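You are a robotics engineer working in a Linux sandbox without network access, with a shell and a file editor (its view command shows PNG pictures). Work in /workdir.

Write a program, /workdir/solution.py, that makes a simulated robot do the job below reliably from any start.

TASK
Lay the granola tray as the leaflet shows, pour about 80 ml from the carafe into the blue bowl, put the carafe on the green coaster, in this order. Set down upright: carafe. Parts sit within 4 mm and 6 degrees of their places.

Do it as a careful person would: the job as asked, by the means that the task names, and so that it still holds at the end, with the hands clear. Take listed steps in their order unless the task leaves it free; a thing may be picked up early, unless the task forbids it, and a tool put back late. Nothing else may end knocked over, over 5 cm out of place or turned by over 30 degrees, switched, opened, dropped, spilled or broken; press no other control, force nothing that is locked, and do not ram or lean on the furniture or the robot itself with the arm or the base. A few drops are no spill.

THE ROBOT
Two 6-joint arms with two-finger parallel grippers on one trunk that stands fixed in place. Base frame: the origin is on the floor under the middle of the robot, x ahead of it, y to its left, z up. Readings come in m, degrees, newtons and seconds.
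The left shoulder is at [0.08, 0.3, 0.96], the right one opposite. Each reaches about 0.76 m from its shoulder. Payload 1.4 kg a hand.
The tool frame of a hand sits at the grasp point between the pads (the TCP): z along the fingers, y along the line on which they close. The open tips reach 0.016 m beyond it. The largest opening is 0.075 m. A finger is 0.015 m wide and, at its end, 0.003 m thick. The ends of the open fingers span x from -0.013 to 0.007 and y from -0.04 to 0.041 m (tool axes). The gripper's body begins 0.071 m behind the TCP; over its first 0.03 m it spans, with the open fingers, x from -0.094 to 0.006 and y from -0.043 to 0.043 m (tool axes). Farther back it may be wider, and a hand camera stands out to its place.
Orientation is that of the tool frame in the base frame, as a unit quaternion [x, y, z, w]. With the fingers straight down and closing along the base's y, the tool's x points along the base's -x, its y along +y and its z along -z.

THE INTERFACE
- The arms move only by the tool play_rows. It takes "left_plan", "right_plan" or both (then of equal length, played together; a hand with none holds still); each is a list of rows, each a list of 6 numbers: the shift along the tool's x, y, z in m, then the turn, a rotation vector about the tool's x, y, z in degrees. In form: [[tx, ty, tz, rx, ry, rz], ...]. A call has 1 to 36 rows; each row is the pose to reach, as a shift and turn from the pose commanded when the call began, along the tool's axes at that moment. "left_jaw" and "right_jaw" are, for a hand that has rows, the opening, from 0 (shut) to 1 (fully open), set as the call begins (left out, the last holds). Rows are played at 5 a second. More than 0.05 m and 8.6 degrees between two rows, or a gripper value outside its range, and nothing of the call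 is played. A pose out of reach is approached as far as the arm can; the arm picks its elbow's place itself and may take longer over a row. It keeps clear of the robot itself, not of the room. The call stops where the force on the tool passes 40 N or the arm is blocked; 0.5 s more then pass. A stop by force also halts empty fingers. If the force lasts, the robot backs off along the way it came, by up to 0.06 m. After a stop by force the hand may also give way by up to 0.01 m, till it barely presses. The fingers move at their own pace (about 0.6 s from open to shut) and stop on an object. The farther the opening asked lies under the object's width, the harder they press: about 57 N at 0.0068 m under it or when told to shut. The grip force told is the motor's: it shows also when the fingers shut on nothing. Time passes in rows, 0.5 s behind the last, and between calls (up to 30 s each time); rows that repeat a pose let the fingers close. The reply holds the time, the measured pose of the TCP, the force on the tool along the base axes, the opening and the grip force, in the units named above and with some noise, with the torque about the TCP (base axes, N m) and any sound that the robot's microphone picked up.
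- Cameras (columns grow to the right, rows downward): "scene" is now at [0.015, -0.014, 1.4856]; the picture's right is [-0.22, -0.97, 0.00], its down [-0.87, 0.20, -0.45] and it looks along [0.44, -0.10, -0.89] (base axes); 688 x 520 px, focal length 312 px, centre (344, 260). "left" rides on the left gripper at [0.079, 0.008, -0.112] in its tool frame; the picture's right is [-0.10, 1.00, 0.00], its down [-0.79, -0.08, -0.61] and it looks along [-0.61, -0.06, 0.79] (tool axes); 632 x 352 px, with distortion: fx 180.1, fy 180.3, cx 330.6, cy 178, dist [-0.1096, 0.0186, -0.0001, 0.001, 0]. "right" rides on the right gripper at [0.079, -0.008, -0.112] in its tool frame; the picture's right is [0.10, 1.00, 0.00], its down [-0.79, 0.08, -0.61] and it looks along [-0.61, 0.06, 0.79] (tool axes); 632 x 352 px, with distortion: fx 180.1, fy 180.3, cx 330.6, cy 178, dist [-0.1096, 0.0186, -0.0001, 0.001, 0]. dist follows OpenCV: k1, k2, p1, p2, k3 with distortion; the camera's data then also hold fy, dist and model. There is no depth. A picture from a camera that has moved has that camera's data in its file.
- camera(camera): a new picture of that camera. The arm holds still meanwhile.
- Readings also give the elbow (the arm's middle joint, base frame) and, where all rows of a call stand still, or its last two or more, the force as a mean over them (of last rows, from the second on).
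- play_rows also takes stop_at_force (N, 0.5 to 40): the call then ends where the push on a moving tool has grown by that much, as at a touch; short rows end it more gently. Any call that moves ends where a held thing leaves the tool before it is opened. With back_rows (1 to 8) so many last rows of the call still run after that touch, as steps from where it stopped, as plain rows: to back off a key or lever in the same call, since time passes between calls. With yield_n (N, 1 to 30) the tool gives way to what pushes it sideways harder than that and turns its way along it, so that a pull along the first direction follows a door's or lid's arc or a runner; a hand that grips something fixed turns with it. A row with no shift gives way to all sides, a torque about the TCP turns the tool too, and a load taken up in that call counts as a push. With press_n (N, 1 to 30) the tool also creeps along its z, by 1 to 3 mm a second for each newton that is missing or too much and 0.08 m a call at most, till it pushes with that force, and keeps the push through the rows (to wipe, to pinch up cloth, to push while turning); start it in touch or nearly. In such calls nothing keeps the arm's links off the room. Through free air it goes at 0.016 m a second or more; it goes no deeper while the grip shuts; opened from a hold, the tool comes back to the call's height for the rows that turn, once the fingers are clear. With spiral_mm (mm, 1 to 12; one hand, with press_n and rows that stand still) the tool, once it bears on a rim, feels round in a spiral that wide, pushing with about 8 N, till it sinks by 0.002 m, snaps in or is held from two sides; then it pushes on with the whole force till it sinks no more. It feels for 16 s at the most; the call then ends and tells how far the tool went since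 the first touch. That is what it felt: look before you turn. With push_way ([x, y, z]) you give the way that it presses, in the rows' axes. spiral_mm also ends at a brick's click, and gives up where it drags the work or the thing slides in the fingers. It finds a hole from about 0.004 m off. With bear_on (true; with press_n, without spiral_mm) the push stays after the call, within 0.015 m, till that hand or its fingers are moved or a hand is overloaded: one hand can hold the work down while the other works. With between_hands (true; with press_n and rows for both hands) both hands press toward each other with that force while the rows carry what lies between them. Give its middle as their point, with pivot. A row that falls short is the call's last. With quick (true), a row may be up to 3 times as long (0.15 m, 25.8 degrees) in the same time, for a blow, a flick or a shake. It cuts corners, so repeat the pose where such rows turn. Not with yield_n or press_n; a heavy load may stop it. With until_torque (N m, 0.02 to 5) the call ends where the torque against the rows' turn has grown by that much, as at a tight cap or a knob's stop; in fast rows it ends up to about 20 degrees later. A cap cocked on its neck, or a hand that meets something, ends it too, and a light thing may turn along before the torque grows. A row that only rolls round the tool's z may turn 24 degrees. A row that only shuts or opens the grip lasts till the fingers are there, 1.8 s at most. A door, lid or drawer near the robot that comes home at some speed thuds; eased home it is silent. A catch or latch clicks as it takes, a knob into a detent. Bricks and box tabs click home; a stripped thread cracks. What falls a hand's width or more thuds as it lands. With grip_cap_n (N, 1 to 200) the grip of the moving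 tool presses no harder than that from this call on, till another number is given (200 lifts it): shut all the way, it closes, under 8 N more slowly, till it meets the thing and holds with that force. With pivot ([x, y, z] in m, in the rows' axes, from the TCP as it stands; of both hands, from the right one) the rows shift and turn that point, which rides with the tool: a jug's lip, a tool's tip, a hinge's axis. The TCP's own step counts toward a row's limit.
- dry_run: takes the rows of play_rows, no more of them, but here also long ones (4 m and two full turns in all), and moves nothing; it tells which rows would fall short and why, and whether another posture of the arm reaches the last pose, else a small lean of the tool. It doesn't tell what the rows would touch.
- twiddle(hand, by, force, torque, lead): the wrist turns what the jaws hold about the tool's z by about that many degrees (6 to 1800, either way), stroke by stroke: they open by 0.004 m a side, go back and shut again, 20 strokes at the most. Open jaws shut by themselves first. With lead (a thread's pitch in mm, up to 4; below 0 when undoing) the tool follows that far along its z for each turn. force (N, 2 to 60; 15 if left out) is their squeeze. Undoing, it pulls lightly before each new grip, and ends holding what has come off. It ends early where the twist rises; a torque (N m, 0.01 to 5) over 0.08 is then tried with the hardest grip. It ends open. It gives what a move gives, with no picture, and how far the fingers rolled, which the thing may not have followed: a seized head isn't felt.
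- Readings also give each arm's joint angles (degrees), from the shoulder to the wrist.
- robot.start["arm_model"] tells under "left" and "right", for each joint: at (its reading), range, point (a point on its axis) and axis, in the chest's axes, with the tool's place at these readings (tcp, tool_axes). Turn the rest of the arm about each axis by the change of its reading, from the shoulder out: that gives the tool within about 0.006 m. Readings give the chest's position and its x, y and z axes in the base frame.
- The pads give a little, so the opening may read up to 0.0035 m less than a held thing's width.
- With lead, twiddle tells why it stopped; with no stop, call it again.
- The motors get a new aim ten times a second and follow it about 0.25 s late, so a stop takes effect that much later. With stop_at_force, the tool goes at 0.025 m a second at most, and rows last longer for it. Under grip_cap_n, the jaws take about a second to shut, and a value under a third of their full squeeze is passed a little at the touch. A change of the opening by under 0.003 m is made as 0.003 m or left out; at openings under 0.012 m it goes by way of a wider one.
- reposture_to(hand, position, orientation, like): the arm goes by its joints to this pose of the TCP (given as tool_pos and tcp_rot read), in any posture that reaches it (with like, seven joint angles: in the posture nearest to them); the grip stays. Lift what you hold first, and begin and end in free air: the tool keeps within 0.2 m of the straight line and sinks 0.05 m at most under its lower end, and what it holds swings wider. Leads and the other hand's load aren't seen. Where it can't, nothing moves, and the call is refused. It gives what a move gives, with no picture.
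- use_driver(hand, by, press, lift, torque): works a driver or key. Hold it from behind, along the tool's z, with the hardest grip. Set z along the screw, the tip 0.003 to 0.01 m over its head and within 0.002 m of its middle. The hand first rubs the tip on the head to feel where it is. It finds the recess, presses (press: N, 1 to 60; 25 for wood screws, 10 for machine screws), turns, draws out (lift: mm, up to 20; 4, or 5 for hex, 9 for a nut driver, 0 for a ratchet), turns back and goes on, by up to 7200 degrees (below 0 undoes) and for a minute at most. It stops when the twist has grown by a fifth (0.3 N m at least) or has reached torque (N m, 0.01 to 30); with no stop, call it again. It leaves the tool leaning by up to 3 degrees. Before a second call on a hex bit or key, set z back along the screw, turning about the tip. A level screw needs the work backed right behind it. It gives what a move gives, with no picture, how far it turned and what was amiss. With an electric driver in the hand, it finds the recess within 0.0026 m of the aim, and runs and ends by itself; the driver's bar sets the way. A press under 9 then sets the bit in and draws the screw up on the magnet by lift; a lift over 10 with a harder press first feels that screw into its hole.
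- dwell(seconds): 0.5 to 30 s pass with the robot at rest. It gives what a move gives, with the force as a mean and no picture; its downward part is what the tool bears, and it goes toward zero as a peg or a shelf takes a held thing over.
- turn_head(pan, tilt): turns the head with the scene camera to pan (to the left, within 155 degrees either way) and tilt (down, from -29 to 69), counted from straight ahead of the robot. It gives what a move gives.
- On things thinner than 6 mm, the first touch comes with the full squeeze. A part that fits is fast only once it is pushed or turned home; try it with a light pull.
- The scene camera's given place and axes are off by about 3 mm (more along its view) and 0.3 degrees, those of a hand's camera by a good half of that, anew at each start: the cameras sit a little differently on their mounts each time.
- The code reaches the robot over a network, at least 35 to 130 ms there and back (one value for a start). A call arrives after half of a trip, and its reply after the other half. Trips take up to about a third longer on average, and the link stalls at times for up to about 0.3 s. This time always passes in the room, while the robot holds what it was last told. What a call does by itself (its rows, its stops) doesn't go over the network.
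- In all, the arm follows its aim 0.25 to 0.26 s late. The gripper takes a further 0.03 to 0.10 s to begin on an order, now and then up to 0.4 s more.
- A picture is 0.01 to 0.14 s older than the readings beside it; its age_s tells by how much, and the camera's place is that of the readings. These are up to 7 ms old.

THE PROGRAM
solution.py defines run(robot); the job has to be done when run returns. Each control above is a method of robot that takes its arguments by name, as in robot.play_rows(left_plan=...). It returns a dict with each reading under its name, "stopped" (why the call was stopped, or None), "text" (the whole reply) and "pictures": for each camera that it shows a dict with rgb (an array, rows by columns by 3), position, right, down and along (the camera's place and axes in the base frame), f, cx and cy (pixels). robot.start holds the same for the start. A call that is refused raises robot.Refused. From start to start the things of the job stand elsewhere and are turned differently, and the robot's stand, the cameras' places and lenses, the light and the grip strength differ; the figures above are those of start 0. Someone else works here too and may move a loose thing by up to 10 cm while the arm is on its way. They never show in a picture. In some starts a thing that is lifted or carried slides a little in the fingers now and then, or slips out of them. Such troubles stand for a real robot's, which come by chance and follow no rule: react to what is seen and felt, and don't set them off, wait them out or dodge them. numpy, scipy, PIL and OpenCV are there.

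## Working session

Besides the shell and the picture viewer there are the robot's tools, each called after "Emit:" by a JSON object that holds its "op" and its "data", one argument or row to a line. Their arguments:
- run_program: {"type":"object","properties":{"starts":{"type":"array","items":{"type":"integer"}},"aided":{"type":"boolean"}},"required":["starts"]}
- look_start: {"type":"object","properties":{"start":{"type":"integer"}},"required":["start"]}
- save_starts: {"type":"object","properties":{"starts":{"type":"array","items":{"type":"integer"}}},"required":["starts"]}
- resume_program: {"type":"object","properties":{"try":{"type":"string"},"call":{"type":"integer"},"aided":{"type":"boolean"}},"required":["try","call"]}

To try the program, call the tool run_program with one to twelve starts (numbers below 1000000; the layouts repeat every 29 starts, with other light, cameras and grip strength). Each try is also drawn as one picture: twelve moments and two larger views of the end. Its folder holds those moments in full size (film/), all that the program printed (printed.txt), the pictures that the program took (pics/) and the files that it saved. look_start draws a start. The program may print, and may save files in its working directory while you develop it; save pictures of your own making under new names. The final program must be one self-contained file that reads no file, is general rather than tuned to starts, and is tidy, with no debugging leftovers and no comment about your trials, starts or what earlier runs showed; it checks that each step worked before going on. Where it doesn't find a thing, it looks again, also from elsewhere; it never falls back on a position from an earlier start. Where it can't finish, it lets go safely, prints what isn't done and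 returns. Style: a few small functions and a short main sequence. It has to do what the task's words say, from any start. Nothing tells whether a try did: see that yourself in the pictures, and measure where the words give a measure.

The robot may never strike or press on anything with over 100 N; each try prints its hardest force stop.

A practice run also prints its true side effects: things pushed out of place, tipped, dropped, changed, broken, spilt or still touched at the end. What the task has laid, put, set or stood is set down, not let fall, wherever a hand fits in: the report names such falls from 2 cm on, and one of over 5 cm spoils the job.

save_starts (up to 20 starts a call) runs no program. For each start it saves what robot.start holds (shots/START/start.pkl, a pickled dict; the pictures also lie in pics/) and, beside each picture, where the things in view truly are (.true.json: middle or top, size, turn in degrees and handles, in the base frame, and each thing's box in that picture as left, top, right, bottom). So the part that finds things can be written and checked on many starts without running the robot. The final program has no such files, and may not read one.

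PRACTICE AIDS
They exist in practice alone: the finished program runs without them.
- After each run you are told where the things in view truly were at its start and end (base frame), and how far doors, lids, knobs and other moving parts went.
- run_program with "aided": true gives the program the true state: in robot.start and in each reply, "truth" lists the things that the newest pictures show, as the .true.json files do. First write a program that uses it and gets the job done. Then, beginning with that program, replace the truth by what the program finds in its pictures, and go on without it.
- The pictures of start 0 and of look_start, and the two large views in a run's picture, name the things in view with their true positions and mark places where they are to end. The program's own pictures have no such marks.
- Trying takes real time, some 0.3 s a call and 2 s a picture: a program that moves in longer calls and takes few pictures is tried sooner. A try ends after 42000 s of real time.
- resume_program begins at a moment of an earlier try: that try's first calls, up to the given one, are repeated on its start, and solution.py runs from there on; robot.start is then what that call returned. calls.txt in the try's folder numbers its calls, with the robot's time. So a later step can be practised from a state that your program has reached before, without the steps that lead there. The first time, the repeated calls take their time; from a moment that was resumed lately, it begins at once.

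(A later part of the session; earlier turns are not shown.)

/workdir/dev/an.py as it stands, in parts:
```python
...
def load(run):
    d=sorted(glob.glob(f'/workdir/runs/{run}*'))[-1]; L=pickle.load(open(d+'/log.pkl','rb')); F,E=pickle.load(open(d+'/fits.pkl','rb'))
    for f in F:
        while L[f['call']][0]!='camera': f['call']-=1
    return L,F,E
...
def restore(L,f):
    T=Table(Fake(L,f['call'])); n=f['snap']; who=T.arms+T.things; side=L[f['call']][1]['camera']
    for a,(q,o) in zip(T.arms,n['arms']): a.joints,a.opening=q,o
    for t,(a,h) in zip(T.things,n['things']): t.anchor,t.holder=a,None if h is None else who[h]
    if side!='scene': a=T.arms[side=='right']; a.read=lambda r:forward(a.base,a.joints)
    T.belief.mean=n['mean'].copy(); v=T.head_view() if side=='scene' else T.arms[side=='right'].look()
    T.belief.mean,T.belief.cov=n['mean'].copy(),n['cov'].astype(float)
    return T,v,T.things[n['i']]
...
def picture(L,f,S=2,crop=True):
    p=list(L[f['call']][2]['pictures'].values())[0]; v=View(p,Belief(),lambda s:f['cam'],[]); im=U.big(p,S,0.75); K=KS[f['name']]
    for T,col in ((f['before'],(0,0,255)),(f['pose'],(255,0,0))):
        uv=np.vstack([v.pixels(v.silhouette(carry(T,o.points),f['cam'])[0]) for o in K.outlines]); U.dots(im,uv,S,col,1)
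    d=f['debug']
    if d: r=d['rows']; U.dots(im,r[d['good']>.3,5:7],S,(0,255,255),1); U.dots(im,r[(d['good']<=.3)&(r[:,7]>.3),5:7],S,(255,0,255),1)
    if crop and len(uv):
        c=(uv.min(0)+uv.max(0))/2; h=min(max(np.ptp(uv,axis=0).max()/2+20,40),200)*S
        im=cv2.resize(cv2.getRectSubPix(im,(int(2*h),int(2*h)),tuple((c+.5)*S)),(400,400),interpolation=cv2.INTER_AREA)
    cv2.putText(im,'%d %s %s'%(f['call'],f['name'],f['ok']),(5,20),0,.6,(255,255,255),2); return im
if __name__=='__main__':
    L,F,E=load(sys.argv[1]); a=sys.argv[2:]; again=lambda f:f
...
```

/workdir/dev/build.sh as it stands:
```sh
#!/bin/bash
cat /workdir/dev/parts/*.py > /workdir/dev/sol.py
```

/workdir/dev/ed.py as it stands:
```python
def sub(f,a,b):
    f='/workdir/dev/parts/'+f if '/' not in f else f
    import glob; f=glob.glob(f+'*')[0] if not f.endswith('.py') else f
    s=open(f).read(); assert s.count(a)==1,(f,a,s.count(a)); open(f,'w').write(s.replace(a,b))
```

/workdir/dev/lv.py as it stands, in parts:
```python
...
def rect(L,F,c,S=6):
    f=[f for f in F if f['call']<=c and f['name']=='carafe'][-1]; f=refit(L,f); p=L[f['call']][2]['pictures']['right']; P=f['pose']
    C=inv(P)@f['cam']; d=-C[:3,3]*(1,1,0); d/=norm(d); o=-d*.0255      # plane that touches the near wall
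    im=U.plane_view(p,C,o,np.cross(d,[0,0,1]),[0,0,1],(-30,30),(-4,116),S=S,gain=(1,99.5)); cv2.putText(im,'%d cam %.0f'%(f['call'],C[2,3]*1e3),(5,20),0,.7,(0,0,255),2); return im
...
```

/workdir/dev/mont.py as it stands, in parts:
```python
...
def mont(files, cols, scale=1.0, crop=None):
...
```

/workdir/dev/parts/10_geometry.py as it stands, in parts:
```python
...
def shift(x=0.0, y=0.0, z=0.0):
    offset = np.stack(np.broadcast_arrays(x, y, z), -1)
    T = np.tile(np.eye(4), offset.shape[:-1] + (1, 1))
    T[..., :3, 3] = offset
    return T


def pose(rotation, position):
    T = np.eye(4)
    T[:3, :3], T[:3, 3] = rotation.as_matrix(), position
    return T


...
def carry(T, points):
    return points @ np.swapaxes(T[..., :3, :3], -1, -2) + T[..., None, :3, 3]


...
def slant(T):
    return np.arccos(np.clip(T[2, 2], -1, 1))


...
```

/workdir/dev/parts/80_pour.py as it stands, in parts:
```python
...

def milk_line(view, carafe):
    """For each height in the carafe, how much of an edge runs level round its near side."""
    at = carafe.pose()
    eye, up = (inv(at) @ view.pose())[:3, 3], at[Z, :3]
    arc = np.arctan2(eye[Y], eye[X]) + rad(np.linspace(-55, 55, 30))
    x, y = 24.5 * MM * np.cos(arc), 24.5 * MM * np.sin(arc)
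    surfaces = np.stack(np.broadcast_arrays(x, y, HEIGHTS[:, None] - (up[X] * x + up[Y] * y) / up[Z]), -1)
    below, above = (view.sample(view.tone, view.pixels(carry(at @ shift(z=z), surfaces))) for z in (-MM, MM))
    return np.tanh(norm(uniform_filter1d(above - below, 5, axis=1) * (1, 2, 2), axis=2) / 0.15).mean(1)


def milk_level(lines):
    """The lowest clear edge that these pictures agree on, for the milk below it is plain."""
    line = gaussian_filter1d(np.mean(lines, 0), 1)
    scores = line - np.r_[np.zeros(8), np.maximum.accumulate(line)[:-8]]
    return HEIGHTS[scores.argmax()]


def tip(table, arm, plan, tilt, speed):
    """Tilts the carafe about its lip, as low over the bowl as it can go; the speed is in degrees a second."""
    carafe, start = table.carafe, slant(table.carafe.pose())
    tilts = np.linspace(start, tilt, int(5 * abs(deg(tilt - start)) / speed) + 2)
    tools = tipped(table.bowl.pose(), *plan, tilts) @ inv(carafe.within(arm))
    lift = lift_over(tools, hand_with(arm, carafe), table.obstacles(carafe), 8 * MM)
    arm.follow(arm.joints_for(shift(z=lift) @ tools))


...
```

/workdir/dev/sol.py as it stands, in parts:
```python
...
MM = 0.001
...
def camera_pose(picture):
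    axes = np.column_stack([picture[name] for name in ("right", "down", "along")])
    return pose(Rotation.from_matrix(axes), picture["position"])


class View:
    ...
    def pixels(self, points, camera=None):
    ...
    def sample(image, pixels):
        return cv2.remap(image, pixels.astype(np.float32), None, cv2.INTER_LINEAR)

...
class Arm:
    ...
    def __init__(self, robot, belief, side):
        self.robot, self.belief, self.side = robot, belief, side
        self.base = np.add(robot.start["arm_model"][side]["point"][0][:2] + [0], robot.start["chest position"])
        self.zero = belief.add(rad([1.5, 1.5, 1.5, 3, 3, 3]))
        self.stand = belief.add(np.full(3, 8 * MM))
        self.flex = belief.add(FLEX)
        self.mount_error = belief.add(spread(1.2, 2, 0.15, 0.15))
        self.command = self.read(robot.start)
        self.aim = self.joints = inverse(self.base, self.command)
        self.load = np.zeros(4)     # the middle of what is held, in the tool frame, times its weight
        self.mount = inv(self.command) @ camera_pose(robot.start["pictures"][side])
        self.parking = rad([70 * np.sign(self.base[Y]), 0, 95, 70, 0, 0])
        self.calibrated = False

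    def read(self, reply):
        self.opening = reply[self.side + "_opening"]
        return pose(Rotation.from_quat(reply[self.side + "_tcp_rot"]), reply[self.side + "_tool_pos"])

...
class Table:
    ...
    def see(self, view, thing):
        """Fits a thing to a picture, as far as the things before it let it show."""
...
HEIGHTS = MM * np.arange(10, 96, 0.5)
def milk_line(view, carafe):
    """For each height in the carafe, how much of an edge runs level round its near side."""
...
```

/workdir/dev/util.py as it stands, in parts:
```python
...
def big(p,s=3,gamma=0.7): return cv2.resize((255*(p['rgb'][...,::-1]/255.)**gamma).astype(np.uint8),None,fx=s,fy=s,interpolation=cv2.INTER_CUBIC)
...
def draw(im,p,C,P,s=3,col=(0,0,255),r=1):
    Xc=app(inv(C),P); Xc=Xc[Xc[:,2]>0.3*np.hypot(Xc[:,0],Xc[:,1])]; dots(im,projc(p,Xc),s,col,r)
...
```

View /workdir/dev/a.png

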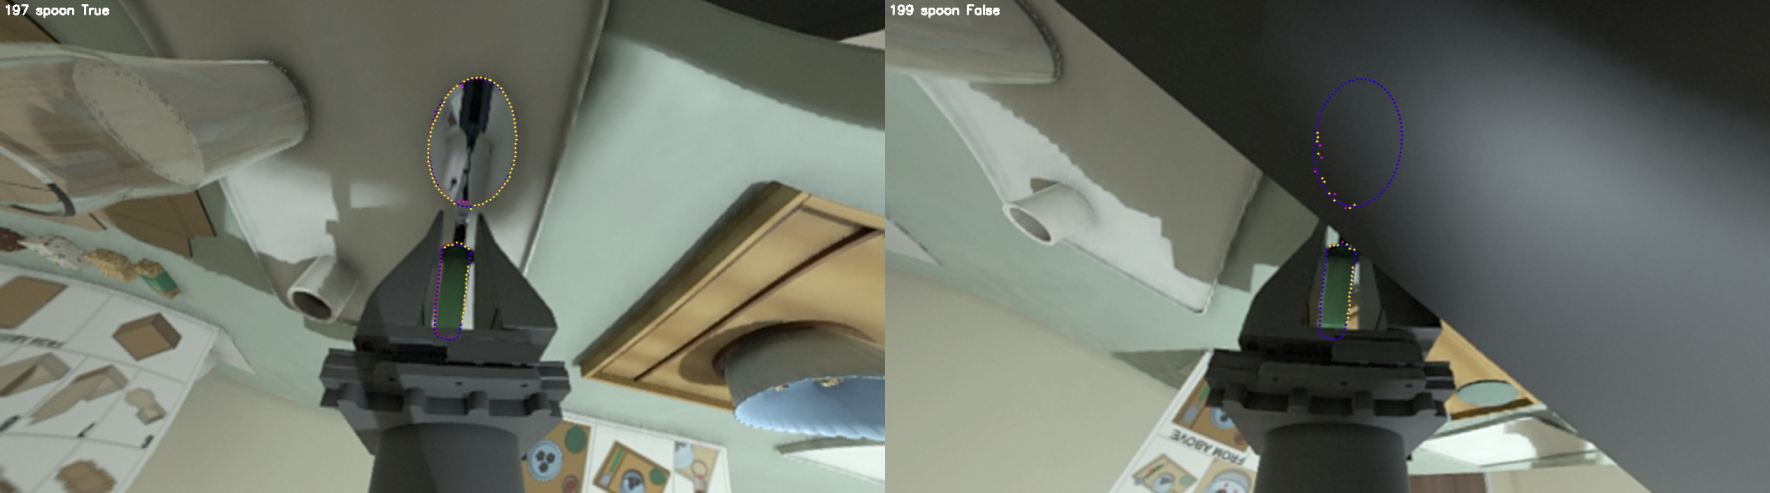

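```bash
cd /workdir/dev; python - <<'E'
from an import *
L,F,E=load('021_start1')
for i in (198,200,204,205): print(i,L[i][2]['text'][:520].replace('\n',' / '),'\n',[k for k in L[i][2] if 'right' not in k and 'left' not in k] if i==198 else '')
# the plate in head pictures
ims=[]
for c in (0,176):
    p=L[c][2]['pictures']['scene']; C=camera_pose(p); im=U.big(p,1.4,.6)
    for z,col in ((.86,(0,0,255)),(.9,(0,255,255))):
        U.draw(im,p,C,U.rect(.15,.4,z,40),1.4,col)
    ims.append(im)
cv2.imwrite('a.png',U.mont(ims,2,1))
print(L[0][2]['arm_model']['right']['point'])
E
```

```text
198 time_s: 326.2 / left_tool_pos: [0.1574, 0.5739, 1.0178] / left_tcp_rot: [-0.574, 0.81, 0.072, 0.1] / left_ft_force: [-0.7, 0.2, -0.8] / left_torque: [-0.01, 0.0, -0.03] / left_opening: 0.0425 / left_grip_force: 0.0 / left_joint angles: [-70.4, 1.1, 0.0, 94.1, 70.7, 90.1, 0.2] / left_elbow: [0.0678, 0.3241, 1.224] / right_tool_pos: [0.2014, -0.2644, 0.7946] / right_tcp_rot: [-0.333, 0.941, -0.054, 0.038] / right_ft_force: [1.2, 0.0, -0.1] / right_torque: [0.03, 0.0, 0.04] / right_opening: 0.0194 / right_grip_force: 22.9 / right_joint angles: [25 
 ['stopped', 'text', 'time_s', 'chest position', 'chest axes', 'head pan, tilt', 'truth']
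200 time_s: 327.3 / left_tool_pos: [0.1574, 0.5739, 1.0178] / left_tcp_rot: [-0.574, 0.81, 0.072, 0.1] / left_ft_force: [-0.5, -0.6, 0.0] / left_torque: [0.01, -0.04, -0.03] / left_opening: 0.0425 / left_grip_force: 0.0 / left_joint angles: [-70.4, 1.1, 0.0, 94.1, 70.7, 90.1, 0.2] / left_elbow: [0.0678, 0.3241, 1.224] / right_tool_pos: [0.2009, -0.2646, 0.7946] / right_tcp_rot: [-0.33, 0.942, -0.055, 0.037] / right_ft_force: [2.5, 0.0, -2.4] / right_torque: [0.07, 0.02, 0.05] / right_opening: 0.0194 / right_grip_force: 22.1 / right_joint angles: [2 
 
204 time_s: 331.4 / left_tool_pos: [0.1574, 0.5739, 1.0178] / left_tcp_rot: [-0.574, 0.81, 0.072, 0.1] / left_ft_force: [0.9, -0.9, 1.0] / left_torque: [0.03, 0.01, -0.05] / left_opening: 0.0425 / left_grip_force: 0.1 / left_joint angles: [-70.4, 1.1, 0.0, 94.1, 70.7, 90.1, 0.2] / left_elbow: [0.0678, 0.3241, 1.224] / right_tool_pos: [0.1998, -0.2651, 0.7949] / right_tcp_rot: [-0.329, 0.942, -0.056, 0.035] / right_ft_force: [1.5, -0.5, -1.2] / right_torque: [0.06, -0.01, 0.01] / right_opening: 0.0333 / right_grip_force: 0.0 / right_joint angles: [2 
 
205 time_s: 332.5 / left_tool_pos: [0.1577, 0.5738, 1.0178] / left_tcp_rot: [-0.574, 0.81, 0.071, 0.1] / left_ft_force: [-0.7, -0.3, 0.3] / left_torque: [-0.03, 0.0, -0.01] / left_opening: 0.0425 / left_grip_force: 0.0 / left_joint angles: [-70.4, 1.1, 0.0, 94.0, 70.7, 90.1, 0.2] / left_elbow: [0.0678, 0.3241, 1.224] / right_tool_pos: [0.202, -0.2643, 0.7878] / right_tcp_rot: [-0.328, 0.942, -0.054, 0.045] / right_ft_force: [-1.0, -0.1, 0.6] / right_torque: [0.01, 0.02, -0.01] / right_opening: 0.0333 / right_grip_force: 0.0 / right_joint angles: [2 
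 
[[0.06, -0.3, -0.0409], [0.08, -0.3001, 0.0], [0.08, -0.3001, 0.0], [0.1988, -0.301, 0.2358], [0.4403, -0.3029, 0.1629], [0.4798, -0.3032, 0.0889], [0.4403, -0.3034, 0.0536]]
```

View /workdir/dev/a.png

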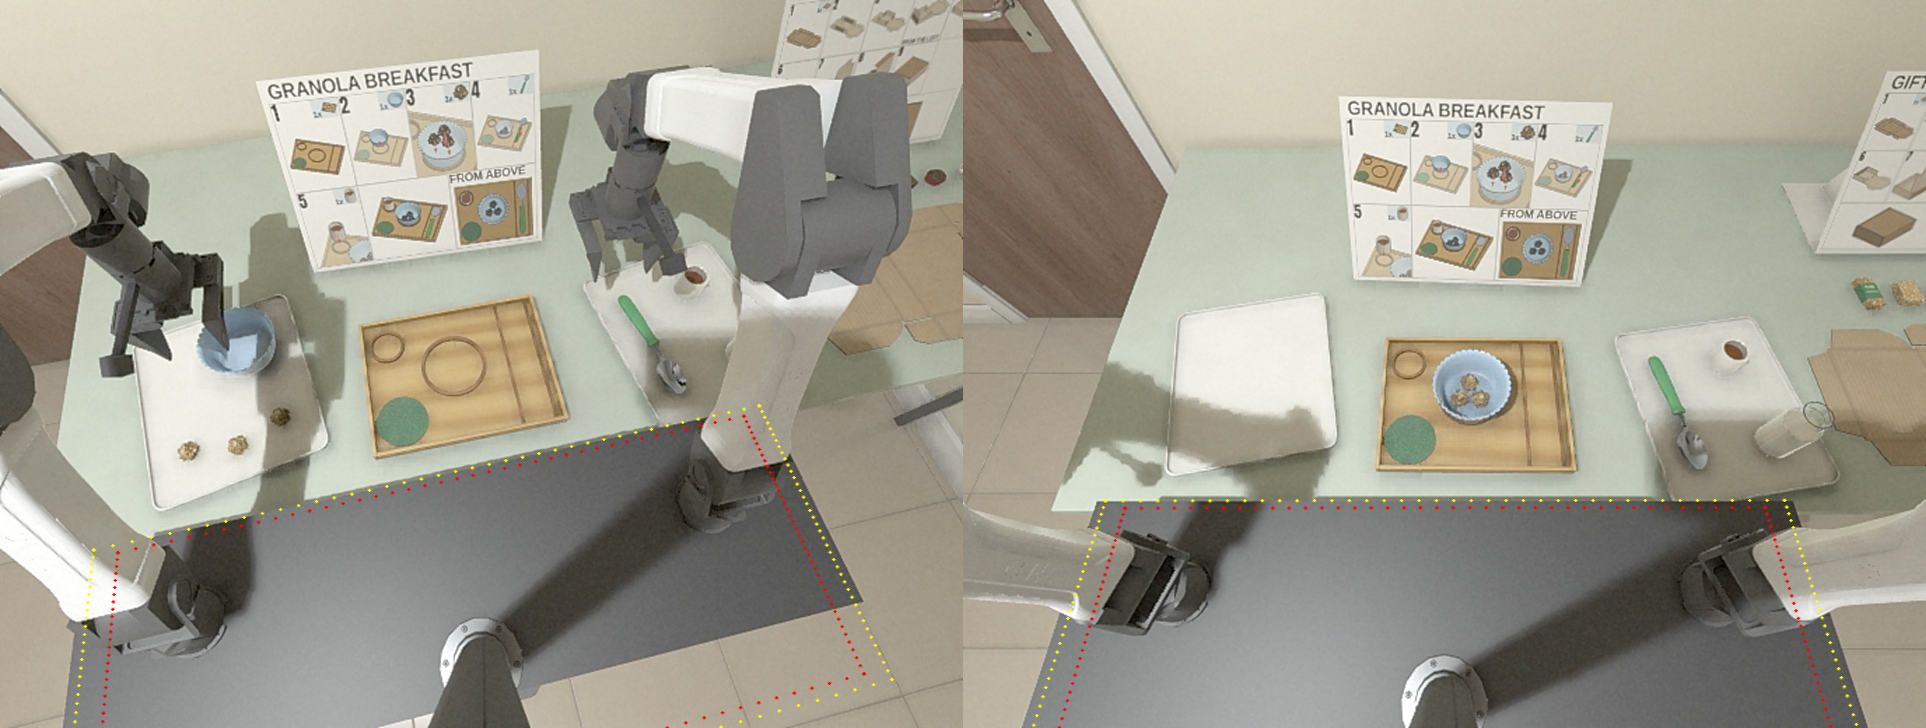

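```bash
cd /workdir/dev; python - <<'E'
from an import *
L,F,E=load('021_start1')
def extra(r): return [l for l in r['text'].split('\n') if not l.startswith(('left_','right_','time_s','chest','head pan'))]
for i in (198,200,201,202,203,204,205): print(i,extra(L[i][2]))
import collections,re
c=collections.Counter()
for run in ('021_start0','021_start1','021_start3','014'):
    L,F,E=load(run)
    for n,k,r in L[1:]:
        if n!='camera':
            for l in extra(r): c[re.sub(r'[\d.]+','#',l)[:200]]+=1
for k,v in c.most_common(): print(v,k)
E
```

```text
198 ["right hand out of reach, approached as far as the arm can: row 13 (row 13: the arm would meet the robot's body; short by 0.004 m and 1.0 degrees)", "right joints allow a turn about the tool's z of: [0.0, 0.0]"]
200 ["right hand out of reach, approached as far as the arm can: row 1 (row 1: the arm would meet the robot's body; short by 0.034 m and 7.0 degrees)", "right joints allow a turn about the tool's z of: [0.0, 0.0]"]
201 ["right hand out of reach, approached as far as the arm can: row 1 (row 1: the arm would meet the robot's body; short by 0.043 m and 7.0 degrees)", "right joints allow a turn about the tool's z of: [0.0, 0.0]"]
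202 ["right joints allow a turn about the tool's z of: [0.0, 0.0]"]
203 ["right joints allow a turn about the tool's z of: [0.0, 0.0]"]
204 ["right hand out of reach, approached as far as the arm can: row 1 (row 1: the arm would meet the robot's body; short by 0.048 m and 6.0 degrees)", "right joints allow a turn about the tool's z of: [0.0, 0.0]"]
205 ["right hand out of reach, approached as far as the arm can: row 2 (row 2: the arm would meet the robot's body; short by 0.016 m and 0.0 degrees)", "right joints allow a turn about the tool's z of: [0.0, 0.0]", 'stops so far: 1', "stopped in row 3 (right hand): the arm was blocked (arm near the robot's body); the commanded pose is now the measured one"]
807 right joints allow a turn about the tool's z of: [#, -#]
449 left joints allow a turn about the tool's z of: [#, -#]
32 stops so far: #, the hardest at # N
20 right hand out of reach, approached as far as the arm can: row # (row #: the arm would meet the robot's body; short by # m and # degrees)
8 right joints allow a turn about the tool's z of: [#, #]
2 stops so far: #
1 stopped in row # (right hand): the held thing left the tool; the commanded pose is now the measured one
1 stopped in row # (right hand): the arm was blocked (arm near the robot's body); the commanded pose is now the measured one
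1 stopped in row # (right hand): the force on the tool passed its limit at # N (the readings are from after the stop); the commanded pose is now the measured one
```

```bash
cd /workdir/dev; python - <<'E'
from an import *
L,F,E=load('021_start0')
print([(c,n) for c,n,r in E if n in('pour','serve','look_over','set_down','let_go')][:22])
E
python an.py 021_start0 spoon 250 345 | cut -c1-500;  python an.py 021_start0 carafe 380 460 | cut -c1-900
```

```text
[(29, 'set_down'), (81, 'set_down'), (121, 'set_down'), (153, 'set_down'), (190, 'set_down'), (223, 'set_down'), (259, 'set_down'), (293, 'set_down'), (294, 'let_go'), (316, 'set_down'), (354, 'set_down'), (370, 'look_over'), (393, 'set_down'), (413, 'serve'), (432, 'pour'), (464, 'set_down'), (497, 'serve'), (513, 'pour'), (562, 'set_down'), (587, 'serve'), (605, 'pour'), (637, 'set_down')]
250 spoo 116/118  [ 4.2 -1.7  3. ] y0.2 | 254 spoo 124/126  [ 4.  -1.6  2.8] y0.2 | 256 spoo 84/94  [ 3.9 -2.4  2.8] y0.3 | 259 spoo* 85/93  [ 3.5 -2.4  2.9] y0.1 
== set_down ['right', 'spoon'] | 261 spoo* 86/95  [ 0.7  1.  -0.1] y0.9 t1/0 | 263 spoo* 86/94  [0.5 0.5 0.9] y0.4 | 268 spoo* 86/94  [0.2 1.2 0.5] y0.2 | 270 spoo* 87/94  [0.4 1.3 1.3] y0.1 
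== release ['right', 'spoon', 'tray'] | 276 spoo 100/105  [0.9 1.8 2.3] y0.2 
== survey ['spoon'] 
== pick ['right', 'spoon'] | 282 spoo 101/107  [1.  2.  2.1] y0.3 | 284 spoo 122/123  [1.1 2.  1.7] y0.3 | 288 spoo 123/126  [1.3 1.8 1.4] y0.3 | 290 spoo 85/93  [1.3 2.  1.4] y0.5 | 293 spoo* 88/93  [1.2 2.1 2.3] y0.6 
== set_down ['right', 'spoon'] 
== TROUBLE set_down the right arm was stopped: stopped in row 4 (right hand): the held thing left the tool; the commanded pose is now the measured one 
== let_go ['spoon'] 
== survey ['spoon'] | 300 spoo 48/53  [ 0.9 -0.7  2.9] y0.7 
== pick ['right', 'spoon'] | 303 spoo 93/108  [-1.2  1.6  5.3] y0.8 | 306 spoo 111/122  [-0.9  1.7  4.8] y0.8 | 310 spoo 123/126  [0.1 1.5 3.8] y0.7 | 313 spoo 84/91  [0.5 1.7 3.7] y1.3 t1/1 | 316 spoo* 78/90  [2.  1.8 4.2] y1.5 t4/1 
== set_down ['right', 'spoon'] | 318 spoo* 85/91  [ 1.2 -0.2  2.7] y1.7 t1/3 | 320 spoo* 85/92  [0.8 2.  1.9] y1.0 t0/2 | 323 spoo* 82/91  [0.8 2.5 1.9] y0.9 t1/2 | 326 spoo* 81/91  [1.  2.2 2.7] y0.9 
== release ['right', 'spoon', 'tray'] | 331 spoo 95/96  [1.1 1.1 2.1] y0.1 
== survey ['pot'] 
== pick ['right', 'pot']
== set_down ['right', 'cluster'] 
== release ['right', 'cluster', 'tray'] 
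== survey ['carafe'] | 413 cara 34/45  [ 7.6 -5.2 -0. ] 
== serve [] 
== pick ['right', 'carafe'] | 416 cara 88/104  [ 5.3 -1.5  1.8] | 419 cara 89/114  [ 4.6 -3.   1.9] | 427 cara 81/108  [ 4.5 -3.   2. ] | 429 cara 59/85  [ 4.3 -2.7  2. ] t1/0 | 432 cara* 65/87  [ 4.9 -3.2  3.2] t2/0 
== pour ['right'] | 435 cara* 64/84  [ 2.9 -3.3  3.8] t3/4 | 437 cara* 64/82  [ 3.2 -4.9  3. ] t24/23 | 439 cara* 65/81  [ 0.7 -3.3  2.1] t45/44 | 444 cara* 54/79  [ 1.9 -2.9  5.6] t22/21 | 446 cara* 64/84  [-0.6  0.3  2.2] t1/2 | 448 cara* 66/84  [-0.9 -1.8  2. ] t44/46 | 453 cara* 57/82  [ 0.8 -1.4  4. ] t23/24 | 455 cara* 65/84  [0.4 0.  1.9] t3/4 | 457 cara* 68/83  [-0.5 -1.   2.1] t44/47
```

```bash
cd /workdir/dev; cat > lv2.py <<'E'
from an import *
def cyl(v,P,S=5):
    eye,up=(inv(P)@v.pose())[:3,3],P[Z,:3]; H=MM*np.arange(105,-3,-1/S)
    arc=np.arctan2(eye[Y],eye[X])+rad(np.linspace(-80,80,40*S)); x,y=24.5*MM*np.cos(arc),24.5*MM*np.sin(arc)
    W=np.stack(np.broadcast_arrays(x,y,H[:,None]-(up[X]*x+up[Y]*y)/up[Z]),-1); uv=v.pixels(carry(P,W)).astype(np.float32)
    im=cv2.remap(v.rgb[...,::-1],uv,None,cv2.INTER_CUBIC); lo,hi=np.percentile(im,(1,99.5)); im=((im-lo)/(hi-lo)*255).clip(0,255).astype(np.uint8).copy()
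    for h in range(0,101,10): cv2.putText(im,str(h),(0,int((105-h)*S)+4),0,.35,(0,0,255),1)
    return im
def get(L,F,c):
    f=[f for f in F if f['call']<=c and f['name']=='carafe'][-1]; T,v,th=restore(L,f); T.see(v,th); return f,v,th
if __name__=='__main__':
    ims=[];raw=[]
    for a in sys.argv[1:]:
        run,cs=a.split(':'); L,F,E=load(run)
        for c in cs.split(','):
            f,v,th=get(L,F,int(c)); im=cyl(v,th.pose()); line=milk_line(v,th); pad=np.full((len(im),60,3),255,np.uint8)
            for h,s in zip(HEIGHTS,line): cv2.circle(pad,(int(s*59),int((105-h*1e3)*5)),1,(0,0,0),-1)
            cv2.putText(im,'%d %.0f'%(f['call'],deg(slant(th.pose()))),(40,15),0,.5,(0,0,255),2)
            r=cv2.resize(U.big({'rgb':v.rgb},1,.8)[20:300,190:470],(260,260)); ims.append(np.vstack([np.hstack([im,pad]),r]))
    cv2.imwrite('a.png',U.mont(ims,min(7,len(ims)),1))
E
python lv2.py 021_start0:427,432,435,437,439,444,446
```

```text
(no output)
```

View /workdir/dev/a.png

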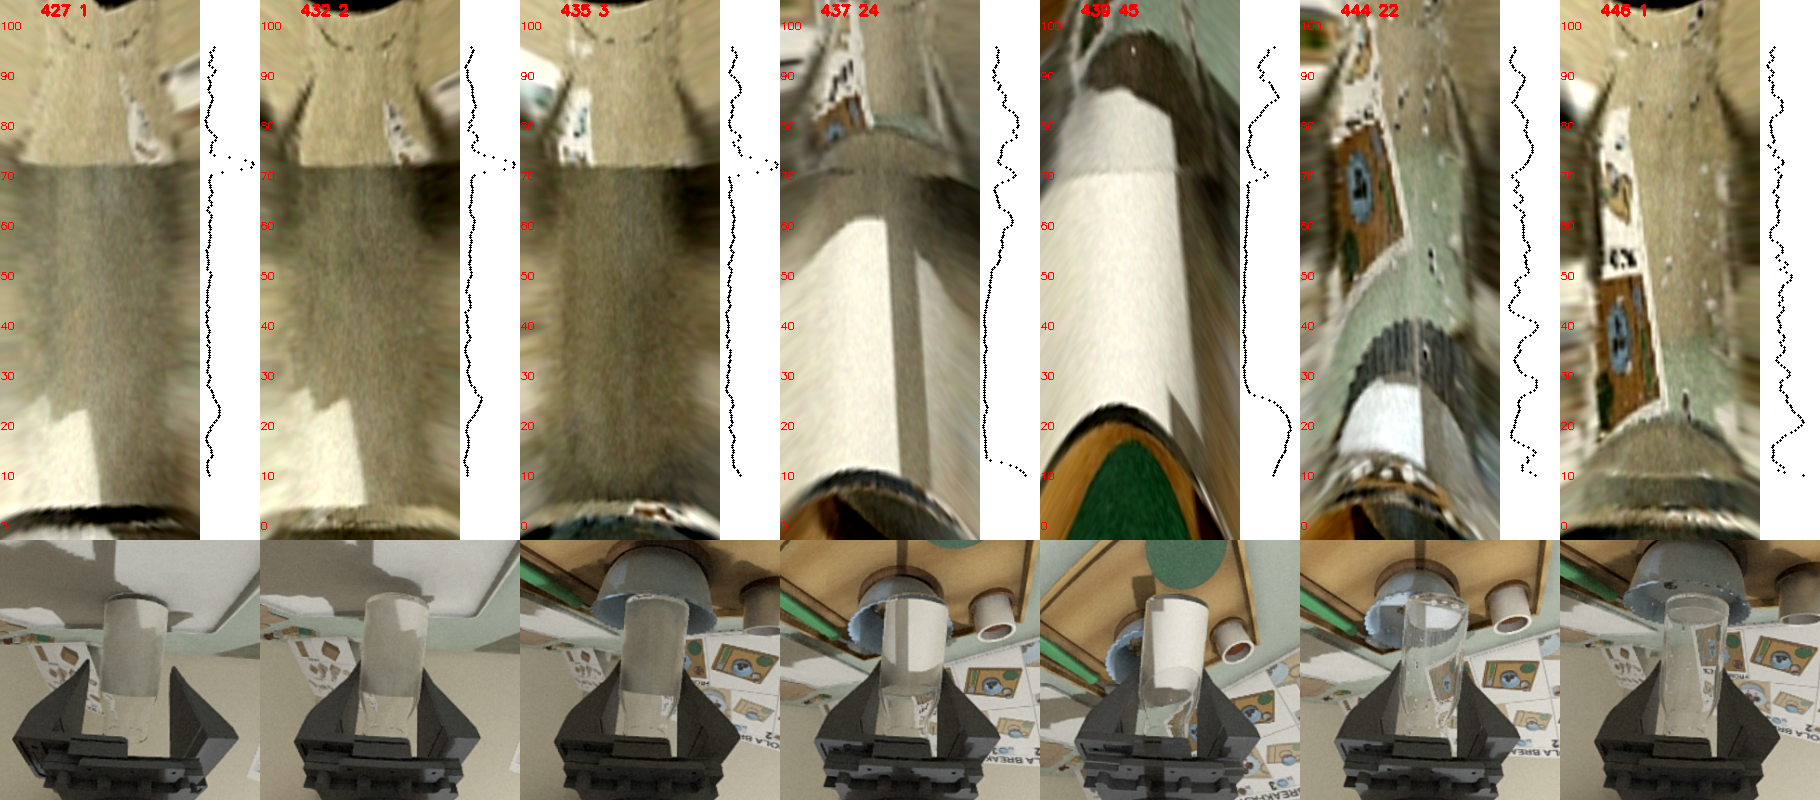

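```bash
cd /workdir/dev; python - <<'E'
from ed import sub
s=open('parts/80_pour.py').read(); i=s.index('def milk_line'); j=s.index('def tip(')
s=s[:i]+'''def milk_line(view, carafe):
    """For each height in the carafe, how much of an edge runs level round its near side and its far side."""
    at = carafe.pose()
    eye, up = (inv(at) @ view.pose())[:3, 3], at[Z, :3]
    arcs = np.arctan2(eye[Y], eye[X]) + rad(np.linspace((-55, 130), (55, 230), 30).T.ravel())
    radius = np.interp(HEIGHTS, MM * np.array([75, 95]), MM * np.array([24, 18]))[:, None]
    x, y = radius * np.cos(arcs), radius * np.sin(arcs)
    surfaces = np.stack([x, y, HEIGHTS[:, None] - (up[X] * x + up[Y] * y) / up[Z]], -1)
    below, above = (view.sample(view.tone, view.pixels(carry(at @ shift(z=z), surfaces))) for z in (-MM, MM))
    step = uniform_filter1d((above - below).reshape(-1, 2, 30, 3), 11, axis=2) * (1, 2, 2)
    return np.tanh(norm(step, axis=3) / 0.12).mean(2).T


def milk_level(lines, low, high):
    """The height between two bounds where the pictures show the surface. Below it the near side is plain."""
    near, far = gaussian_filter1d(np.mean(lines, 0), 1, axis=1)
    clutter = np.r_[np.zeros(8), np.cumsum(np.maximum(near - 0.3, 0))[:-8]] / 20
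    scores = (near + far - clutter) * (low < HEIGHTS) * (HEIGHTS < high)
    return HEIGHTS[scores.argmax()]


'''+s[j:]
open('parts/80_pour.py','w').write(s)
s=open('lv2.py').read()
s=s.replace("for h,s in zip(HEIGHTS,line): cv2.circle(pad,(int(s*59),int((105-h*1e3)*5)),1,(0,0,0),-1)","""for h,s,t in zip(HEIGHTS,*line): cv2.circle(pad,(int(s*59),int((105-h*1e3)*5)),1,(0,0,0),-1); cv2.circle(pad,(int(t*59),int((105-h*1e3)*5)),1,(255,0,0),-1)
            cv2.putText(im,'%.1f'%(1e3*milk_level([line],0,1)),(130,15),0,.6,(255,0,0),2)""")
s=s.replace("r=cv2.resize(U.big({'rgb':v.rgb},1,.8)[20:300,190:470],(260,260)); ims.append(np.vstack([np.hstack([im,pad]),r]))","ims.append(np.hstack([im,pad]))")
open('lv2.py','w').write(s)
E
./build.sh; grep -h -o "level look [0-9]*" ../runs/015*/printed.txt | tr '\n' ' '; for r in 016 017 018 019 020; do echo -n " | $r: "; grep -h -o "level look [0-9]*" ../runs/$r*/printed.txt| tr '\n' ' '; done
```

```text
 | 016:  | 017: level look 63  | 018: level look 9 level look 39  | 019: level look 2  | 020: level look 2 level look 13 
```

```bash
cd /workdir/dev; python - <<'E'
from an import *
for r in ('015','016','017','018','020'):
    L,F,E=load(r); print(r,sorted({(f['call'],round(deg(slant(f['pose'])))) for f in F if f['name']=='carafe' and f['held']}))
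E
```

```text
015 [(18, 2), (20, 0), (69, 1), (76, 2), (84, 1), (89, 1), (91, 1)]
016 [(125, 2), (133, 0), (142, 45)]
017 [(8, 1), (17, 45), (62, 7), (66, 9), (68, 9), (77, 9), (85, 9)]
018 [(8, 1), (17, 45), (38, 0)]
020 [(2, 1), (4, 45), (13, 0)]
```

```bash
cd /workdir/dev; python lv2.py 015:18,69,76 017:8,62,68 018:38 020:2,13 021_start0:435,437,446,455 2>&1 | tail -3
```

```text
(no output)
```

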